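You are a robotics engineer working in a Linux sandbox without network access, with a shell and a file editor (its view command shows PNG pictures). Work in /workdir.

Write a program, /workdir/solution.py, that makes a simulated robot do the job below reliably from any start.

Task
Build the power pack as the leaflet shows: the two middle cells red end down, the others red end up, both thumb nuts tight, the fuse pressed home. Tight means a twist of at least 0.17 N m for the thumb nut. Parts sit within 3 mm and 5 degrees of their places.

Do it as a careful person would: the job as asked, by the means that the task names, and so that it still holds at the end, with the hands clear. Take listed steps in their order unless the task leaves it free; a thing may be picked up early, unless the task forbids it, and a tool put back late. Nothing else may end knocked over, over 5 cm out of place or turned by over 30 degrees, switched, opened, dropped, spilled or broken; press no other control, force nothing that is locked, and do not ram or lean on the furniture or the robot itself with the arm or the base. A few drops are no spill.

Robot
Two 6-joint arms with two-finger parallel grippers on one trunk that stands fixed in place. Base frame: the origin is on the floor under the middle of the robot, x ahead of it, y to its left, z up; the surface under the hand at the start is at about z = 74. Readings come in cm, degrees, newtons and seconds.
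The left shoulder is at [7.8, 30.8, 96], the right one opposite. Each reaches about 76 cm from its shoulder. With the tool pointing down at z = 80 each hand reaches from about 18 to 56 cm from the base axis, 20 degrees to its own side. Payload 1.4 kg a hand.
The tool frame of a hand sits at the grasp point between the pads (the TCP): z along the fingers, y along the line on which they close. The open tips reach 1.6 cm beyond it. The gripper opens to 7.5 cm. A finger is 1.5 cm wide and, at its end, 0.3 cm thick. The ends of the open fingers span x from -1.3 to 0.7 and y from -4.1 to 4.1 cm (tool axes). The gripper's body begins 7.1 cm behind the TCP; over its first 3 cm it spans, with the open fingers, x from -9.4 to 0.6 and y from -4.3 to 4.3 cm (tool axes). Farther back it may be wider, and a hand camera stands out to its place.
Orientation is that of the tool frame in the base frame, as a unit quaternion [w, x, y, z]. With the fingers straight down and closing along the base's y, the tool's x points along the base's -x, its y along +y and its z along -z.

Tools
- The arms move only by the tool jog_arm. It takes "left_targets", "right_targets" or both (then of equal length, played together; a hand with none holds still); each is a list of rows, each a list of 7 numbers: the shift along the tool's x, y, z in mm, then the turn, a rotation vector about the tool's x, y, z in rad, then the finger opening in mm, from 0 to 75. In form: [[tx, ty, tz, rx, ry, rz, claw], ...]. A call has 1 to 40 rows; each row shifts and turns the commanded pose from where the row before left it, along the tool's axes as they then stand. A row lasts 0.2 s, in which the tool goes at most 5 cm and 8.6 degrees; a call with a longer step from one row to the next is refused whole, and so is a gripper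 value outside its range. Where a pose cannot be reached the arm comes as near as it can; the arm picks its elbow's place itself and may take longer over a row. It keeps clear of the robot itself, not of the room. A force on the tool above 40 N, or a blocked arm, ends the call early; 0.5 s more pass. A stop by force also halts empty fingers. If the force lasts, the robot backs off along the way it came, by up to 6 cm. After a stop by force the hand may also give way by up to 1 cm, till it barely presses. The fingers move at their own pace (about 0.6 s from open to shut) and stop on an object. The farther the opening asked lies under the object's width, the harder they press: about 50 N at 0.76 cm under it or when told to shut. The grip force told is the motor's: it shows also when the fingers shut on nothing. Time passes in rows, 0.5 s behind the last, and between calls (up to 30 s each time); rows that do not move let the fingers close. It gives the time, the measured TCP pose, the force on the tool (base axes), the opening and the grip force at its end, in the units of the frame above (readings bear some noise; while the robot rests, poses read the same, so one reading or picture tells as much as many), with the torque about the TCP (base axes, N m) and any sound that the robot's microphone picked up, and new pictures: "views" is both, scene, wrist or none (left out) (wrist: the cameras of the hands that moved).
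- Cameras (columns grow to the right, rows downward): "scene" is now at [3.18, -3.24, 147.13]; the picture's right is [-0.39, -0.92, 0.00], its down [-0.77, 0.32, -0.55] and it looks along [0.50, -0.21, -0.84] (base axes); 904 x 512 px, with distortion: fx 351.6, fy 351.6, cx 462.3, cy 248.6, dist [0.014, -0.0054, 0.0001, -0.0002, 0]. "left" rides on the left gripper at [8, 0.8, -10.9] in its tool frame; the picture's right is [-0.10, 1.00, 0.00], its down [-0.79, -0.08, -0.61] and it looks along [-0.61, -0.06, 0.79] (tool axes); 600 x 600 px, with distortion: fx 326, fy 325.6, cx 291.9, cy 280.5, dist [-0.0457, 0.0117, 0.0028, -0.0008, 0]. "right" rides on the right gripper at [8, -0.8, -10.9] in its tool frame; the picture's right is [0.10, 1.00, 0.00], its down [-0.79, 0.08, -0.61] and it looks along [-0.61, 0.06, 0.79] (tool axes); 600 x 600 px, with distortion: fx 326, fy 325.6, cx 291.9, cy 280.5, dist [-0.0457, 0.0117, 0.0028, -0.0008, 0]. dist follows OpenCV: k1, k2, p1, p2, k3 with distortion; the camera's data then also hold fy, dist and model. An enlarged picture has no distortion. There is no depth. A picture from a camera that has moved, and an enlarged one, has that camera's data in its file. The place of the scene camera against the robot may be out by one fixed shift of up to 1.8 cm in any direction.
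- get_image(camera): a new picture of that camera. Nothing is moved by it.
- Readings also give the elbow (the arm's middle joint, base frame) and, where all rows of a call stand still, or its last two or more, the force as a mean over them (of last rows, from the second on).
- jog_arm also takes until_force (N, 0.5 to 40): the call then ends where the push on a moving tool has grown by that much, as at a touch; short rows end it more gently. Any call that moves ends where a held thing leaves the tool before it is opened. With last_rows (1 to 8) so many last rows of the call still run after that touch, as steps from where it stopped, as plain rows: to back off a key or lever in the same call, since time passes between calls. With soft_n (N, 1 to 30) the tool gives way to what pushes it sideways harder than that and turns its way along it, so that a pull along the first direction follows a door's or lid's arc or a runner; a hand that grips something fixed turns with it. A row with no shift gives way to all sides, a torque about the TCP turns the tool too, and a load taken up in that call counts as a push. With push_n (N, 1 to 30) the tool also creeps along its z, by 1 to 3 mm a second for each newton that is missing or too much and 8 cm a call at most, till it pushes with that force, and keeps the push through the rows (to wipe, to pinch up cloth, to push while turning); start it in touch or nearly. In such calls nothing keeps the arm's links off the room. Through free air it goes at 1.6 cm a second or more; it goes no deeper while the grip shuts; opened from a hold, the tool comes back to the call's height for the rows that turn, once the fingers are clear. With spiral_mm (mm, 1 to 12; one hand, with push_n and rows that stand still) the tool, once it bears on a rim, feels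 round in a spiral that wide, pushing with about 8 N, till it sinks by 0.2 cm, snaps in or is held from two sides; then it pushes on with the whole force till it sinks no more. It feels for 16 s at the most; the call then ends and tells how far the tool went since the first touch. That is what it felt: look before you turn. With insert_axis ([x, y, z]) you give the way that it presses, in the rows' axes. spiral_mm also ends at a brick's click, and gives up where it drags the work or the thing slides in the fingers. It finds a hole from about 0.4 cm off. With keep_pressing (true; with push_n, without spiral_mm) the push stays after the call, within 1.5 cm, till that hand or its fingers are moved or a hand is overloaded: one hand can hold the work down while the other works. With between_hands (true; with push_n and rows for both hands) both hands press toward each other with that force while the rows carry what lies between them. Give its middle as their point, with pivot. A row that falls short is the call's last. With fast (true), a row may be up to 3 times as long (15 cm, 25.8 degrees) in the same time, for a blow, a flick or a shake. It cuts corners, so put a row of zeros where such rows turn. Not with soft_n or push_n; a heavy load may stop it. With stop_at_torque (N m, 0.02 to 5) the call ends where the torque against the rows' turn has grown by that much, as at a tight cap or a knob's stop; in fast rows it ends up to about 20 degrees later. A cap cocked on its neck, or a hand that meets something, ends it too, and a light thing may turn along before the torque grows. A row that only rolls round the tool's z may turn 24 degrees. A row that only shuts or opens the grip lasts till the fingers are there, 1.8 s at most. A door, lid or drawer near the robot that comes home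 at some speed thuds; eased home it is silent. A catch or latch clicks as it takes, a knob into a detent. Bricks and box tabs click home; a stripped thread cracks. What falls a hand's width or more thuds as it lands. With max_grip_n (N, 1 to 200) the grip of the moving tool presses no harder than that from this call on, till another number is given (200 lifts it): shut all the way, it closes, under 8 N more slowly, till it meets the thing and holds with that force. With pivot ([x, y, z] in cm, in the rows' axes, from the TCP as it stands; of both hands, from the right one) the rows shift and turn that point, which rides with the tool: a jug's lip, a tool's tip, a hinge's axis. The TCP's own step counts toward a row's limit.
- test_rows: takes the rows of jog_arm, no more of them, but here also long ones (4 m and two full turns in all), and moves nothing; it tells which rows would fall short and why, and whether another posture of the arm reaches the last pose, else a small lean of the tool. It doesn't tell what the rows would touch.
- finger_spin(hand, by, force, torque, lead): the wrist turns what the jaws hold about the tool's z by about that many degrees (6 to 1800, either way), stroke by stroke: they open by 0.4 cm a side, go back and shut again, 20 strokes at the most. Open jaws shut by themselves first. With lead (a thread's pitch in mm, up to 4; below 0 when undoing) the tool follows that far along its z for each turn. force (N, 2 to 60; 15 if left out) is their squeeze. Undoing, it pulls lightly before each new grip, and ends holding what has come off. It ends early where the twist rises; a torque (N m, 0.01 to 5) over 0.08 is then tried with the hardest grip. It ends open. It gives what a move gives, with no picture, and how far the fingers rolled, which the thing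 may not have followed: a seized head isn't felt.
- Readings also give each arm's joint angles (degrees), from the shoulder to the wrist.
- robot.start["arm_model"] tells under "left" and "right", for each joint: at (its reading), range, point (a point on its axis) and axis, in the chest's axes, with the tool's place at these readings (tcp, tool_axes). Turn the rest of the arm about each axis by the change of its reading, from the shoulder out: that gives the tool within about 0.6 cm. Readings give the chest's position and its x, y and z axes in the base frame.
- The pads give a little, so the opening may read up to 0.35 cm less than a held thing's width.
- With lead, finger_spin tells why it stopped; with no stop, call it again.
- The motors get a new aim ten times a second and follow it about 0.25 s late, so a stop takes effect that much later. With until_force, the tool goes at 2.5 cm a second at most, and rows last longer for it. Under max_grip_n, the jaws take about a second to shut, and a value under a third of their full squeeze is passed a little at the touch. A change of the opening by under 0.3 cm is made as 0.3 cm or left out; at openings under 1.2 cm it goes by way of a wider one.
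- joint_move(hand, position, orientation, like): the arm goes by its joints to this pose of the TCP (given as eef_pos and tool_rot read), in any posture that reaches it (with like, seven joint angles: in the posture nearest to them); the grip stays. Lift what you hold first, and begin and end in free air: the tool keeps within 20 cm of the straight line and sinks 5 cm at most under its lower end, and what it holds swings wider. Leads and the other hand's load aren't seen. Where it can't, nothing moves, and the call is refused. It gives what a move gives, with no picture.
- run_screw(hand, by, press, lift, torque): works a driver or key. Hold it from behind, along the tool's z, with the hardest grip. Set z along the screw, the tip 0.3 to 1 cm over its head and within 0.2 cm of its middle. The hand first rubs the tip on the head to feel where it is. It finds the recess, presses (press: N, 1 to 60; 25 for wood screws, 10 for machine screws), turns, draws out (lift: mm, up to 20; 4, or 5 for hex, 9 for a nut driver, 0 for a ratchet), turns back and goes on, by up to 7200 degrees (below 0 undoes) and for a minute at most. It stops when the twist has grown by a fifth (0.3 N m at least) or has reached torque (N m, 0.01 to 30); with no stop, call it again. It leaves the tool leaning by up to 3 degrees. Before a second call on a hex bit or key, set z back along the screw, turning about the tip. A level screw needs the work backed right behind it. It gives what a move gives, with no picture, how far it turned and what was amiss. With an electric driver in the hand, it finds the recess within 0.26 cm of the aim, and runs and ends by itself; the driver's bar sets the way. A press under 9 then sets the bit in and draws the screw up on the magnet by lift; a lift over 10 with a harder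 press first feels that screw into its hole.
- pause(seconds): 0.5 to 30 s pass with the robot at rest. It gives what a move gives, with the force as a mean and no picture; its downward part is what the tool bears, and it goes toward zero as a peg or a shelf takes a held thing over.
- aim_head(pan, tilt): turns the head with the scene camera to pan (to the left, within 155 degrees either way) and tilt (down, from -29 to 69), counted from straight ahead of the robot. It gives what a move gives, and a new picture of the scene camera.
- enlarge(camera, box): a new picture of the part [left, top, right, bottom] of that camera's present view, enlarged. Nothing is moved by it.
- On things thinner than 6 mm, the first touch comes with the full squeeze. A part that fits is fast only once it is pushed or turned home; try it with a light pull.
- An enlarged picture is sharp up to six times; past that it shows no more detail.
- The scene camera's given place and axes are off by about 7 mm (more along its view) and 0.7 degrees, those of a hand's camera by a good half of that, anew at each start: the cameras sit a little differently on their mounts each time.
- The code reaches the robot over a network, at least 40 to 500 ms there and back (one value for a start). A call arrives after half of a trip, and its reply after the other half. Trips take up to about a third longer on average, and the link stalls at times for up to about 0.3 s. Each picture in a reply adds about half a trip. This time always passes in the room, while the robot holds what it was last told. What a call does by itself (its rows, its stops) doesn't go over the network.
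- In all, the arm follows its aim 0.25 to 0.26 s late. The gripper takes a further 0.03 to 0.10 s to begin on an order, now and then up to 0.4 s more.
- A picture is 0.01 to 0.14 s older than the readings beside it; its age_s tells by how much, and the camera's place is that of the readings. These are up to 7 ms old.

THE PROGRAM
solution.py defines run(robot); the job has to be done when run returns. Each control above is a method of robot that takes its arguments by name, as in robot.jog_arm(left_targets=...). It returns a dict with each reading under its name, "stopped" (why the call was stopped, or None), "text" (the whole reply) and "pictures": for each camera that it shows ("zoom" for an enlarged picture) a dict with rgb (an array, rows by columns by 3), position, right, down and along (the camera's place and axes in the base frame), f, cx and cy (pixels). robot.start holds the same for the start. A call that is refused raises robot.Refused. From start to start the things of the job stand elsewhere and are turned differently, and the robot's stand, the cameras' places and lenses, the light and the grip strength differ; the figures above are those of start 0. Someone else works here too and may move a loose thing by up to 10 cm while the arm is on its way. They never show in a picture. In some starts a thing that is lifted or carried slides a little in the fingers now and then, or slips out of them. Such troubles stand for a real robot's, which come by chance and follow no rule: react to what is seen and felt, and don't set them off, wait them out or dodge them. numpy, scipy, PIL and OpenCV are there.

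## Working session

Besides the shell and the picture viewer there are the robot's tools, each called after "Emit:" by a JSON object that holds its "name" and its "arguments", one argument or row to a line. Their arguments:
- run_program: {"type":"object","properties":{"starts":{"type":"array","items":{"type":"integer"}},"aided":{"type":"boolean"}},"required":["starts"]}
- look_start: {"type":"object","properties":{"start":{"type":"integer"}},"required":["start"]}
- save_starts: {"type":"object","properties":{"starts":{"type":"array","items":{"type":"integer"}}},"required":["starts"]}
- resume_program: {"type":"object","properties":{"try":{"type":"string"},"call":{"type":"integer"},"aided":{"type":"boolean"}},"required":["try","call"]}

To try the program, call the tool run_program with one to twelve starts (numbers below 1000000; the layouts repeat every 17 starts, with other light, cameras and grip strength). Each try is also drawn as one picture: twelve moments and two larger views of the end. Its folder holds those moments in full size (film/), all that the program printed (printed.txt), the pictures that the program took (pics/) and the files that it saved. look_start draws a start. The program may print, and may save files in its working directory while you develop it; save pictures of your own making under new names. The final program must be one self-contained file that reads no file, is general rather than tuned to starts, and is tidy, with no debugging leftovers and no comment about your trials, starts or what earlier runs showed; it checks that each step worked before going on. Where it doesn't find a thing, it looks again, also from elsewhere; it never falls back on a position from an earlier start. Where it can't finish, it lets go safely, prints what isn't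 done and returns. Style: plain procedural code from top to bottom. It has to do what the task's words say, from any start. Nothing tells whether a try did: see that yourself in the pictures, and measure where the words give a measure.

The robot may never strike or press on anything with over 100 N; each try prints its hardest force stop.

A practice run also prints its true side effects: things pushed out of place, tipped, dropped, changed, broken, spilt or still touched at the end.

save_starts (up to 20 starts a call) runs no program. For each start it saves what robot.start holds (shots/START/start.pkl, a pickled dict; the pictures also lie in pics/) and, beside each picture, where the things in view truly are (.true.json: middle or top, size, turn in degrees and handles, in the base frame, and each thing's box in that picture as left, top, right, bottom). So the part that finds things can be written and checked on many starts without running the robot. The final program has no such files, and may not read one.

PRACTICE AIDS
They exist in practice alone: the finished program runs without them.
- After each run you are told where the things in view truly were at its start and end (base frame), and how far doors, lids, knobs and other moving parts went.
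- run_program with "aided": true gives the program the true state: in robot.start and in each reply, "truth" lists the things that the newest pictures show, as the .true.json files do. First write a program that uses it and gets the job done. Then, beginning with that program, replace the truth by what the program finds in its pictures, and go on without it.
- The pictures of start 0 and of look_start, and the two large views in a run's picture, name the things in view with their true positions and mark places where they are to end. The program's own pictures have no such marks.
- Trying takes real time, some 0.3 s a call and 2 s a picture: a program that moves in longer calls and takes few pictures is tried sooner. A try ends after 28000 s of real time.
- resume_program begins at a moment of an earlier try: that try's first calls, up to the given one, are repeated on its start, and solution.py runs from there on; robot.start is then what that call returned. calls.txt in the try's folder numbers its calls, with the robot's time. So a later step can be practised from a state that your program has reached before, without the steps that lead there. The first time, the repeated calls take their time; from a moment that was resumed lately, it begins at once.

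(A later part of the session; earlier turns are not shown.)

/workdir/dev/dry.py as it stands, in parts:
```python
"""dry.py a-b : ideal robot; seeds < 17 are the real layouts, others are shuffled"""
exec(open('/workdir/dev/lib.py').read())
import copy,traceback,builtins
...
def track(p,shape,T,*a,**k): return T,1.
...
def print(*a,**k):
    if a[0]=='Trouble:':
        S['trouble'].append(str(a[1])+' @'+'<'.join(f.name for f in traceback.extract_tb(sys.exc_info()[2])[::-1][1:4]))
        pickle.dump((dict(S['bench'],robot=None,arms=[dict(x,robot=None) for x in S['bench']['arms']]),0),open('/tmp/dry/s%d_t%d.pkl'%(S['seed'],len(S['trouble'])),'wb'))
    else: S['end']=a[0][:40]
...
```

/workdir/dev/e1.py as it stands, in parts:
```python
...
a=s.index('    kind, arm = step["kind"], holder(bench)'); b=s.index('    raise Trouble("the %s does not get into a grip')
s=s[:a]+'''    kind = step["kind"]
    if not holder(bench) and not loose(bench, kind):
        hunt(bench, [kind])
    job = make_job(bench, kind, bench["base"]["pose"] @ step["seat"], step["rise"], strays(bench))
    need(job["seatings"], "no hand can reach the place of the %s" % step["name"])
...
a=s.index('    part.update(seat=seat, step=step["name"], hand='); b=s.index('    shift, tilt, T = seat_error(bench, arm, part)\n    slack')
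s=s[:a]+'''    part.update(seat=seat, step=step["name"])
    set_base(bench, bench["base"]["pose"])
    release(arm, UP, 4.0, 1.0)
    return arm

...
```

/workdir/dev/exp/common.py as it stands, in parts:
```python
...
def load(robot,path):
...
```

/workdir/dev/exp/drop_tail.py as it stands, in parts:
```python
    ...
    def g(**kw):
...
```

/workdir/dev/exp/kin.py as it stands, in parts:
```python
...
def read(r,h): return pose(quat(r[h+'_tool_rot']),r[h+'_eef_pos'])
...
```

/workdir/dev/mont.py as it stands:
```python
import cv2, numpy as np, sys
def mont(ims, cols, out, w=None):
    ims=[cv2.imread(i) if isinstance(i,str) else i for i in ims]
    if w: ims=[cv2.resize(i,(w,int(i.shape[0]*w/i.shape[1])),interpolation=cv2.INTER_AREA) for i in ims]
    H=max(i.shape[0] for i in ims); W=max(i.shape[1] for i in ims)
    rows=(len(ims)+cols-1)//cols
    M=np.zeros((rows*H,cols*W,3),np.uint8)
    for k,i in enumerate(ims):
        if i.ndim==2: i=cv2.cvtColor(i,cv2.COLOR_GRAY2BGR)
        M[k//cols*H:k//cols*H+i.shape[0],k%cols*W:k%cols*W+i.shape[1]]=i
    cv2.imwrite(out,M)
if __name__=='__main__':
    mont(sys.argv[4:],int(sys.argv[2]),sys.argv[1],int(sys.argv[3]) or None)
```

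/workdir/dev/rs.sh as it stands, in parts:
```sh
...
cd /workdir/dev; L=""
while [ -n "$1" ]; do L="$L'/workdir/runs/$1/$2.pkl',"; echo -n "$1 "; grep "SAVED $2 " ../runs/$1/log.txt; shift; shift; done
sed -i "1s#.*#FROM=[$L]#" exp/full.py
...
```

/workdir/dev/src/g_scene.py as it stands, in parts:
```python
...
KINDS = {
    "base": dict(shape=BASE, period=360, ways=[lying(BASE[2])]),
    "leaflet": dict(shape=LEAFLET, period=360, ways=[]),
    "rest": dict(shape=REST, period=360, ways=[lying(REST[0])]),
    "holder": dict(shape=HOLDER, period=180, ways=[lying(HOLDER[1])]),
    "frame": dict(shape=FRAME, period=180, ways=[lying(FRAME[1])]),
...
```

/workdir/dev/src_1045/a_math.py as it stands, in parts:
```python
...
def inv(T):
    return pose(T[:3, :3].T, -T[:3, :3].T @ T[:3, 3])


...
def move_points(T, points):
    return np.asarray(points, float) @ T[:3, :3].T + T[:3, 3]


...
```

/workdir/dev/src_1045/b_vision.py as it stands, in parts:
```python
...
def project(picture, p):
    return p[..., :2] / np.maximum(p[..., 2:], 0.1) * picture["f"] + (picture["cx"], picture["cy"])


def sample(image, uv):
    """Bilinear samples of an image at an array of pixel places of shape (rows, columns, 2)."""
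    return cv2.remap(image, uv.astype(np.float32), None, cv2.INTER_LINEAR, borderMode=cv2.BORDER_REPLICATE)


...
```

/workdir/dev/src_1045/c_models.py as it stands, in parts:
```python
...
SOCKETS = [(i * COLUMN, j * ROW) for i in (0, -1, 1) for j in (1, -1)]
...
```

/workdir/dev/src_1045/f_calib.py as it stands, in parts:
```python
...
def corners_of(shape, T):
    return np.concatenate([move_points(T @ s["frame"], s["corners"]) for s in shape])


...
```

```bash
cd /workdir/dev; cat lib.py show.py; cat src/f_calib.py | head -80; ls ../runs/048_start11/*.pkl ../runs/049_start12/*.pkl | tr '\n' ' ' | sed 's#../runs/##g'
```

```text
import glob,pickle,sys,time,os,json
for _f in sorted(glob.glob('/workdir/dev/src/*.py')): exec(compile(open(_f).read(),_f,'exec'))
np.set_printoptions(precision=2,suppress=True,linewidth=200)
sys.path.insert(0,'/workdir/dev')
from mont import mont
def overlay(pic,items,others=(),crop=True,scale=1,gamma=0.8):
    im=(255*(np.clip(pic['image'],0,255)/255)**gamma).astype(np.uint8)[...,::-1].copy()
    if scale!=1: im=cv2.resize(im,None,fx=scale,fy=scale,interpolation=cv2.INTER_CUBIC)
    U=[]
    for k,(shape,T) in enumerate(items):
        p,o,c,b=contour(shape,T,others); uv=(project(pic,move_points(T,p))+.5)*scale-.5; U.append(uv)
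        for u in uv:
            if abs(u).max()<5000: cv2.circle(im,(int(u[0]*16),int(u[1]*16)),12,[(255,0,255),(0,255,255),(255,255,0)][k%3],-1,cv2.LINE_AA,4)
    if crop and sum(len(u) for u in U):
        U=np.concatenate(U); a=np.maximum(U.min(0)-25,0).astype(int); b=(U.max(0)+25).astype(int)
        if (b-a).min()>10 and a[0]<im.shape[1]-10 and a[1]<im.shape[0]-10: im=im[a[1]:b[1],a[0]:b[0]]
    return im
def undist(p,zoom=1.5,box=None):
    h,w=p['rgb'].shape[:2]; K=np.array([[p['f'],0,p['cx']],[0,p['fy'],p['cy']],[0,0,1]]); K2=K.copy(); K2[1,1]=p['f']; K2[:2]*=zoom
    m=cv2.initUndistortRectifyMap(K,np.array(p['dist']),None,K2,(int(w*zoom),int(h*zoom)),cv2.CV_32FC1)
    return dict(p,rgb=cv2.remap(p['rgb'],*m,cv2.INTER_CUBIC),f=K2[0,0],cx=K2[0,2],cy=K2[1,2])
def loadb(run,name):
    b,_=pickle.load(open(sorted(glob.glob('/workdir/runs/%s*/%s.pkl'%(run,name)))[-1],'rb'))
    for a in b['arms']:
        OFFSET[a['hand']]=a['offset']
        if a['held']: a['grip']=GRIPS[a['held']['kind']][a['grip']['name']]
    return b
def readpic(f):
    j=json.load(open(f[:-4]+'.json')); j=j.get('camera_data',j)
    return dict(j,rgb=cv2.imread(f)[...,::-1].copy(),f=j.get('f',j.get('fx')))
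class Replay:
    def __init__(s,run,k=0):
        fs=sorted(glob.glob(sorted(glob.glob('/workdir/runs/%s*'%run))[-1]+'/pics/*.png')); i=[n for n,f in enumerate(fs) if 'scene' in f and '/000' not in f][k]; s.fs=fs[i:]
    def aim_head(s,**k): return dict(pictures=dict(scene=readpic(s.fs.pop(0))))
    def enlarge(s,**k): return dict(pictures=dict(zoom=readpic(s.fs.pop(0))))
def loadd(name):
    b,_=pickle.load(open('/tmp/dry/%s.pkl'%name,'rb'))
    for a in b['arms']:
        OFFSET[a['hand']]=a['offset']
        if a['held']: a['grip']=GRIPS[a['held']['kind']][a['grip']['name']]
    return b
def drawb(b,extra=()):
    im=np.dstack([b['bare']*90+40,b['bare']*90+40+b['reserved']*60,b['bare']*90+40]).astype(np.uint8)
    for t in sorted(b['things'],key=lambda t:t['kind'] in GRIPS):
        m=footprint(corners_of(shape_of(t),t['pose'])); im[m>0]={'base':(0,0,255),'rest':(60,120,160),'holder':(200,200,200),'leaflet':(90,90,90),'cell':(0,200,0),'fuse':(0,140,255),'nut':(0,255,255)}.get(t['kind'],(255,200,100))
    for c in extra: im[footprint(c)>0]=(255,0,255)
    return np.ascontiguousarray(im.transpose(1,0,2)[::-1,::-1])
import sys,glob,cv2
sys.path.insert(0,'/workdir/dev')
from mont import mont
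run=sorted(glob.glob('/workdir/runs/*%s*'%sys.argv[1]))[-1]
fs=[]
for a in sys.argv[2:]:
    if a.isdigit(): fs+=glob.glob(run+'/d%03d_*.jpg'%int(a))
    elif '-' in a and a.replace('-','').isdigit(): 
        x,y=map(int,a.split('-')); fs+=[f for k in range(x,y+1) for f in glob.glob(run+'/d%03d_*.jpg'%k)]
    else: fs+=sorted(glob.glob(run+'/'+a))
print([f.split('/')[-1] for f in fs])
n=len(fs); cols=1 if n==1 else 2 if n<=4 else 3 if n<=9 else 4
mont([cv2.imread(f) for f in fs],cols,'/workdir/dev/a.png',{1:800,2:560,3:430,4:350}[cols])


# ----------------------------------------------------------------------------- looking with the hands

SIGHT = unit(np.array([-0.42, 0.0, 0.91]))


def corners_of(shape, T):
    return np.concatenate([move_points(T @ s["frame"], s["corners"]) for s in shape])


def grid(reach, step, heights=(0.0,)):
    ticks = np.arange(-round(reach / step), round(reach / step) + 1) * step
    return np.array([(x, y, z) for x in ticks for y in ticks for z in heights if np.hypot(x, y) <= reach + step / 2])


def hand_picture(arm, u, v, half):
    """A square from a hand's camera, enlarged, with the camera's calibrated pose and the fingers that are in the way."""
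    size = min(arm["lens"]["rgb"].shape[:2])
    half = int(np.clip(half, size / 8, size / 2))
    u, v = np.clip((u, v), half, size - half).astype(int).tolist()
    reply = arm["robot"].enlarge(camera=arm["hand"], box=[u - half, v - half, u + half, v + half])
    picture = prepare(reply["pictures"]["zoom"])
    own = placed(hand_outline(round(arm["width"], 1)), inv(arm["mount"]))
    return dict(picture, frame=tool(arm) @ arm["mount"], own=own, covered=coverage(picture, own))


@functools.lru_cache(200)
def hand_outline(opening):
    return fingers(opening + 0.1, 0.1) + PALM


def look(arm, points, margin=1.5):
    """A picture from a hand's camera that takes in these places."""
    lens = arm["lens"]
    seen = move_points(inv(tool(arm) @ arm["mount"]), points)
    uv = np.clip(project(lens, seen), 0, lens["rgb"].shape[0])
    half = np.ptp(uv, axis=0).max() / 2 + margin * lens["f"] / max(seen[:, 2].mean(), 5)
    return hand_picture(arm, *(uv.min(0) + uv.max(0)) / 2, half)


def coverage(picture, solids):
    """Marks the pixels that these solids, given in the camera's frame, cover."""
    mask = np.zeros(picture["image"].shape[:2], np.float32)
    for s in solids:
        corners = move_points(s["frame"], s["corners"])
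        corners = corners[corners[:, 2] > 0.5]
        if len(corners) > 2:
            cv2.fillConvexPoly(mask, cv2.convexHull(project(picture, corners).clip(-4000, 4000).astype(np.int32)), 1)
    return mask


def sighting_poses(hand, target, count):
    """Joint angles, as unlike each other as may be, from which a hand's camera sees a target from the robot's side."""
    options = []
    bearing = np.degrees(np.arctan2(target[1] - 30 * SIDE[hand], target[0] - 6))
    for turn, lean, sway, height in itertools.product(range(-90, 91, 15), (-10, 5, 20, 35), (-15, 0, 15), (17, 21)):
        R = rz(bearing + turn) @ rx(sway) @ pointing(0, lean)
        sight, camera = R @ SIGHT, R @ (8, 0, -10.9)
        distance = (TABLE + height + camera[2] - target[2]) / max(-sight[2], 0.01)
        T = pose(R, target - distance * sight - camera)
        front = move_points(T, hand_body(7.5)["points"])[:, 0].max()
        if distance < 40 and room(hand, T) > 6 and T[0, 3] > 20 and front < target[0] + 5 and T[1, 3] * SIDE[hand] > -18:
            options.append(inverse(hand, T))
    if len(options) <= count:
        return options
    options = np.array(options)
    chosen = [options[np.argmin(np.linalg.norm(options - options.mean(0), axis=1))]]
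    while len(chosen) < count:
        apart = np.linalg.norm((options[:, None] - np.array(chosen)) * (1, 1, 1, 1, 1, 0.7), axis=2)
        chosen.append(options[apart.min(1).argmax()])
    return sorted(chosen, key=lambda q: q[5] * SIDE[hand])


def find_fingers(arm, pictures):
    """Sets the camera's place on the hand from the fingers' outline in pictures with different backgrounds."""
    picture = dict(pictures[0], image=np.percentile([p["image"] for p in pictures], 75, axis=0).astype(np.float32))
    del picture["covered"]
    shape, expected = fingertips(), inv(arm["mount"])
    T = search(picture, shape, [expected], grid(1.0, 0.1, (-1, -0.5, 0, 0.5, 1)), slack=0.12, keep=1)[0][1]
048_start11/ov247.pkl 048_start11/ov356.pkl 048_start11/ov441.pkl 048_start11/ov471.pkl 048_start11/ov492.pkl 048_start11/ov651.pkl 048_start11/s8.pkl 048_start11/s9.pkl 048_start11/seek251.pkl 048_start11/seek252.pkl 048_start11/seek256.pkl 048_start11/seek258.pkl 048_start11/seek262.pkl 048_start11/seek269.pkl 048_start11/seek273.pkl 048_start11/seek283.pkl 048_start11/seek360.pkl 048_start11/seek362.pkl 048_start11/seek445.pkl 048_start11/seek447.pkl 048_start11/t344.pkl 048_start11/t429.pkl 048_start11/t460.pkl 048_start11/t481.pkl 048_start11/t640.pkl 048_start11/t783.pkl 048_start11/tracks344.pkl 048_start11/tracks429.pkl 048_start11/tracks460.pkl 048_start11/tracks481.pkl 048_start11/tracks640.pkl 048_start11/tracks783.pkl 048_start11/wide249.pkl 048_start11/wide254.pkl 048_start11/wide260.pkl 048_start11/wide264.pkl 048_start11/wide267.pkl 048_start11/wide271.pkl 048_start11/wide275.pkl 048_start11/wide278.pkl 048_start11/wide281.pkl 048_start11/wide358.pkl 048_start11/wide443.pkl 049_start12/ov229.pkl 049_start12/ov300.pkl 049_start12/ov319.pkl 049_start12/ov402.pkl 049_start12/ov446.pkl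 049_start12/ov473.pkl 049_start12/ov501.pkl 049_start12/s8.pkl 049_start12/s9.pkl 049_start12/seek233.pkl 049_start12/seek235.pkl 049_start12/seek304.pkl 049_start12/seek306.pkl 049_start12/seek323.pkl 049_start12/seek325.pkl 049_start12/seek406.pkl 049_start12/seek408.pkl 049_start12/t288.pkl 049_start12/t308.pkl 049_start12/t390.pkl 049_start12/t434.pkl 049_start12/t462.pkl 049_start12/t489.pkl 049_start12/t653.pkl 049_start12/tracks288.pkl 049_start12/tracks308.pkl 049_start12/tracks390.pkl 049_start12/tracks434.pkl 049_start12/tracks462.pkl 049_start12/tracks489.pkl 049_start12/tracks653.pkl 049_start12/wide231.pkl 049_start12/wide302.pkl 049_start12/wide321.pkl 049_start12/wide404.pkl 
```

```bash
cd /workdir/dev; cat > t_flip.py <<'EOF'
exec(open('/workdir/dev/lib.py').read())
ims=[]
for f in ['048_start11/seek445','048_start11/seek447','049_start12/seek406','049_start12/seek408','048_start11/seek360','048_start11/seek362','049_start12/seek323','049_start12/seek325','048_start11/seek283','049_start12/seek233','049_start12/seek235','049_start12/seek304']:
    pic,kind,things,place,T,s=pickle.load(open('/workdir/runs/%s.pkl'%f,'rb'))
    pic['image']=pic['image'].astype(np.float32)
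    if T is None: continue
    A=inv(pic['frame'])@T
    uv=project(pic,corners_of(KINDS[kind]['shape'],A)); a=np.maximum(uv.min(0)-30,0).astype(int); b=(uv.max(0)+30).astype(int)
    im=np.ascontiguousarray(pic['image'][a[1]:b[1],a[0]:b[0],::-1].clip(0,255).astype(np.uint8))
    im=cv2.resize(im,None,fx=340/max(im.shape),fy=340/max(im.shape))
    cv2.putText(im,'%s %.2f up%.1f'%(f[-7:],s,T[2,2]),(3,15),0,.5,(0,255,255),1)
    ims.append(im)
mont(ims,4,'a.png',340)
EOF
python3 t_flip.py
```

```text
(no output)
```

View /workdir/dev/a.png

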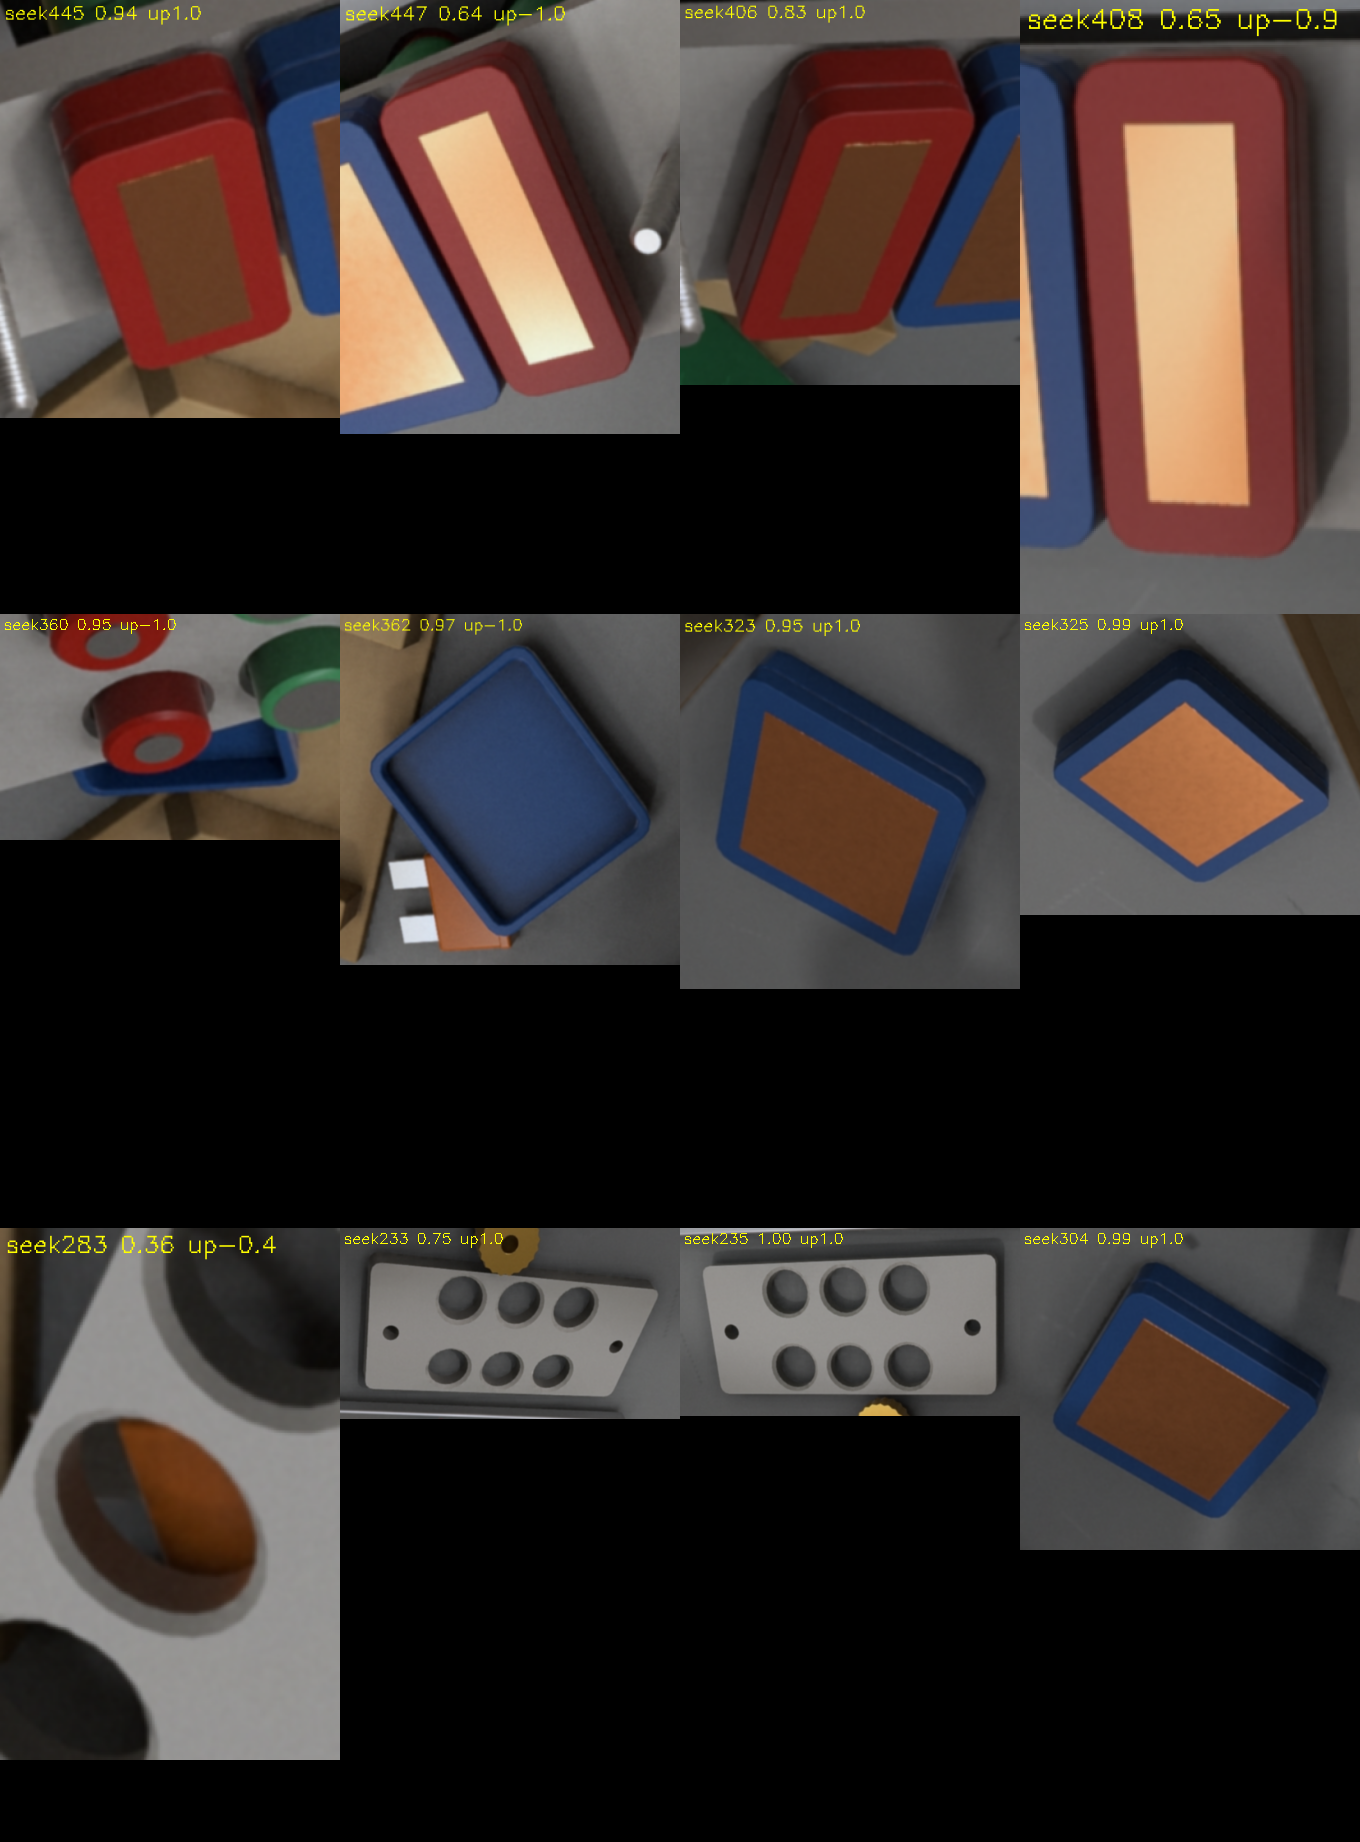

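```bash
cd /workdir/dev; cat > t_ring.py <<'EOF'
exec(open('/workdir/dev/lib.py').read())
def prof(pic,T):
    a=np.radians(np.arange(0,360,10)); out=[]
    R=np.arange(.85,1.5,.05)
    P=np.array([[(x+r*np.cos(t),y+r*np.sin(t),.8) for x,y in SOCKETS for t in a] for r in R])
    L=sample(pic['image'].astype(np.float32),project(pic,move_points(inv(pic['frame'])@T,P))).mean(-1)
    return np.median(L/L[-3],1), np.percentile(L/L[-3],75,axis=1)
for f in sorted(glob.glob('/workdir/runs/0*/seek*.pkl')):
    pic,kind,things,place,T,s=pickle.load(open(f,'rb'))
    if kind!='frame' or s<.65: continue
    w=sorted(glob.glob(os.path.dirname(f)+'/wide*.pkl'),key=lambda g:abs(int(g.split('wide')[-1][:-4])-int(f.split('seek')[-1][:-4])))[0]
    tr=[x.get('tilt') for x in pickle.load(open(w,'rb'))[4] if x['name']=='spacer frame']
    print(f[14:],'%.2f'%s,tr,'px/cm %.0f'%(pic['f']/np.linalg.norm(T[:3,3]-pic['frame'][:3,3])),prof(pic,T)[0])
n=0
for f in sorted(glob.glob('/workdir/runs/0*/tracks*.pkl')):
    for t in pickle.load(open(f,'rb')) or []:
        if len(t[1])==2 and len(t[1][1]['holes'])==8:
            T,s=track(*t); print(f[14:],'%.2f'%s,prof(t[0],T)[0])
EOF
python3 t_ring.py; ls ../runs/044*/ | head -20; ls ../runs/044*/pics | sed -n 100,110p
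```

```text
046_start16/seek421.pkl 0.98 [46] px/cm 31 [0.34 0.37 0.59 0.93 1.   1.   1.   1.   1.   1.   1.   1.   1.  ]
047_start12/seek233.pkl 0.76 [180] px/cm 24 [0.5  0.54 0.62 0.73 0.81 0.92 0.99 1.   1.   1.   1.   1.   1.  ]
047_start12/seek235.pkl 1.00 [180] px/cm 28 [0.37 0.38 0.53 0.73 0.79 0.85 0.97 1.   1.   1.   1.   1.   1.  ]
048_start11/seek256.pkl 0.77 [175] px/cm 27 [0.44 0.55 0.73 0.83 0.89 0.91 0.98 1.   1.   1.   1.   1.   1.  ]
049_start12/seek233.pkl 0.75 [180] px/cm 24 [0.48 0.54 0.62 0.74 0.82 0.92 0.99 1.   1.   1.   1.   1.   1.  ]
049_start12/seek235.pkl 1.00 [180] px/cm 28 [0.37 0.39 0.52 0.72 0.8  0.86 0.98 1.   1.   1.   1.   1.   1.  ]
017_start9/tracks187.pkl 0.99 [0.39 0.4  0.54 0.92 1.01 1.   1.   1.   1.   1.   1.   1.   1.  ]
017_start9/tracks187.pkl 0.66 [0.7  0.7  0.8  0.97 0.99 1.   0.99 0.99 1.   1.   1.   1.   1.  ]
034_start14/tracks175.pkl 1.00 [0.45 0.48 0.65 0.9  1.   1.   1.   1.   1.   1.   1.   1.   1.  ]
034_start14/tracks190.pkl 1.00 [0.45 0.48 0.65 0.9  1.   1.   1.   1.   1.   1.   1.   1.   1.  ]
034_start14/tracks190.pkl 1.00 [0.47 0.5  0.67 0.9  1.   1.   1.   1.   1.   1.   1.   1.   1.  ]
034_start14/tracks205.pkl 1.00 [0.47 0.5  0.67 0.9  1.   1.   1.   1.   1.   1.   1.   1.   1.  ]
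034_start14/tracks205.pkl 1.00 [0.45 0.49 0.66 0.9  0.99 1.   1.   1.   1.   1.   1.   1.   1.  ]
046_start13/tracks352.pkl 1.00 [0.38 0.39 0.57 0.92 1.01 1.   1.   1.   1.   1.   1.   1.   1.  ]
046_start13/tracks352.pkl 0.69 [0.69 0.69 0.76 0.97 1.   1.   1.   1.   1.   1.   1.   1.   1.  ]
046_start13/tracks523.pkl 0.70 [0.46 0.46 0.48 0.57 0.68 0.86 0.91 0.94 0.96 0.99 1.   1.01 1.03]
046_start16/tracks384.pkl 0.65 [0.7  0.74 0.81 0.95 0.99 0.99 1.   1.   1.   1.   1.   1.   1.  ]
046_start16/tracks384.pkl 0.63 [0.59 0.61 0.71 0.96 0.99 0.99 0.99 0.99 1.   1.   1.   1.   1.  ]
046_start16/tracks465.pkl 0.74 [0.5  0.51 0.58 0.78 0.85 0.88 0.91 0.94 0.96 0.98 1.   1.02 1.03]
047_start11/tracks235.pkl 1.00 [0.32 0.37 0.57 0.91 1.   1.01 1.01 1.01 1.   1.   1.   1.   1.  ]
047_start11/tracks251.pkl 0.34 [1. 1. 1. 1. 1. 1. 1. 1. 1. 1. 1. 1. 1.]
047_start11/tracks251.pkl 0.97 [1. 1. 1. 1. 1. 1. 1. 1. 1. 1. 1. 1. 1.]
047_start12/tracks217.pkl 0.97 [0.34 0.37 0.57 0.91 1.   1.   1.   1.   1.   1.   1.   1.   1.  ]
047_start12/tracks235.pkl 0.97 [0.34 0.37 0.57 0.91 1.   1.   1.   1.   1.   1.   1.   1.   1.  ]
047_start12/tracks235.pkl 1.00 [0.5  0.56 0.64 0.74 0.83 0.89 0.95 0.99 1.   1.   1.   1.   1.  ]
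047_start12/tracks245.pkl 0.97 [0.34 0.37 0.57 0.91 1.   1.   1.   1.   1.   1.   1.   1.   1.  ]
047_start12/tracks245.pkl 1.00 [0.5  0.56 0.64 0.74 0.83 0.89 0.95 0.99 1.   1.   1.   1.   1.  ]
047_start12/tracks254.pkl 0.97 [0.34 0.37 0.57 0.91 1.   1.   1.   1.   1.   1.   1.   1.   1.  ]
047_start12/tracks254.pkl 1.00 [0.5  0.56 0.64 0.74 0.83 0.89 0.95 0.99 1.   1.   1.   1.   1.  ]
047_start12/tracks263.pkl 0.97 [0.34 0.37 0.57 0.91 1.   1.   1.   1.   1.   1.   1.   1.   1.  ]
047_start12/tracks263.pkl 1.00 [0.5  0.56 0.64 0.74 0.83 0.89 0.95 0.99 1.   1.   1.   1.   1.  ]
049_start12/tracks288.pkl 0.58 [0.48 0.51 0.54 0.61 0.72 0.79 0.87 0.92 0.96 0.98 1.   1.01 1.02]
../runs/044_start52/:
calls.txt
d001_29.jpg
d002_31.jpg
d003_35.jpg
d004_37.jpg
d005_42.jpg
d006_49.jpg
d007_53.jpg
d008_58.jpg
d009_61.jpg
d010_73.jpg
d011_76.jpg
d012_81.jpg
d013_84.jpg
d014_89.jpg
d015_92.jpg
d016_103.jpg
d017_106.jpg
d018_111.jpg
190_zoom.json
190_zoom.png
193_zoom.json
193_zoom.png
198_zoom.json
198_zoom.png
202_zoom.json
202_zoom.png
207_zoom.json
207_zoom.png
210_zoom.json
```

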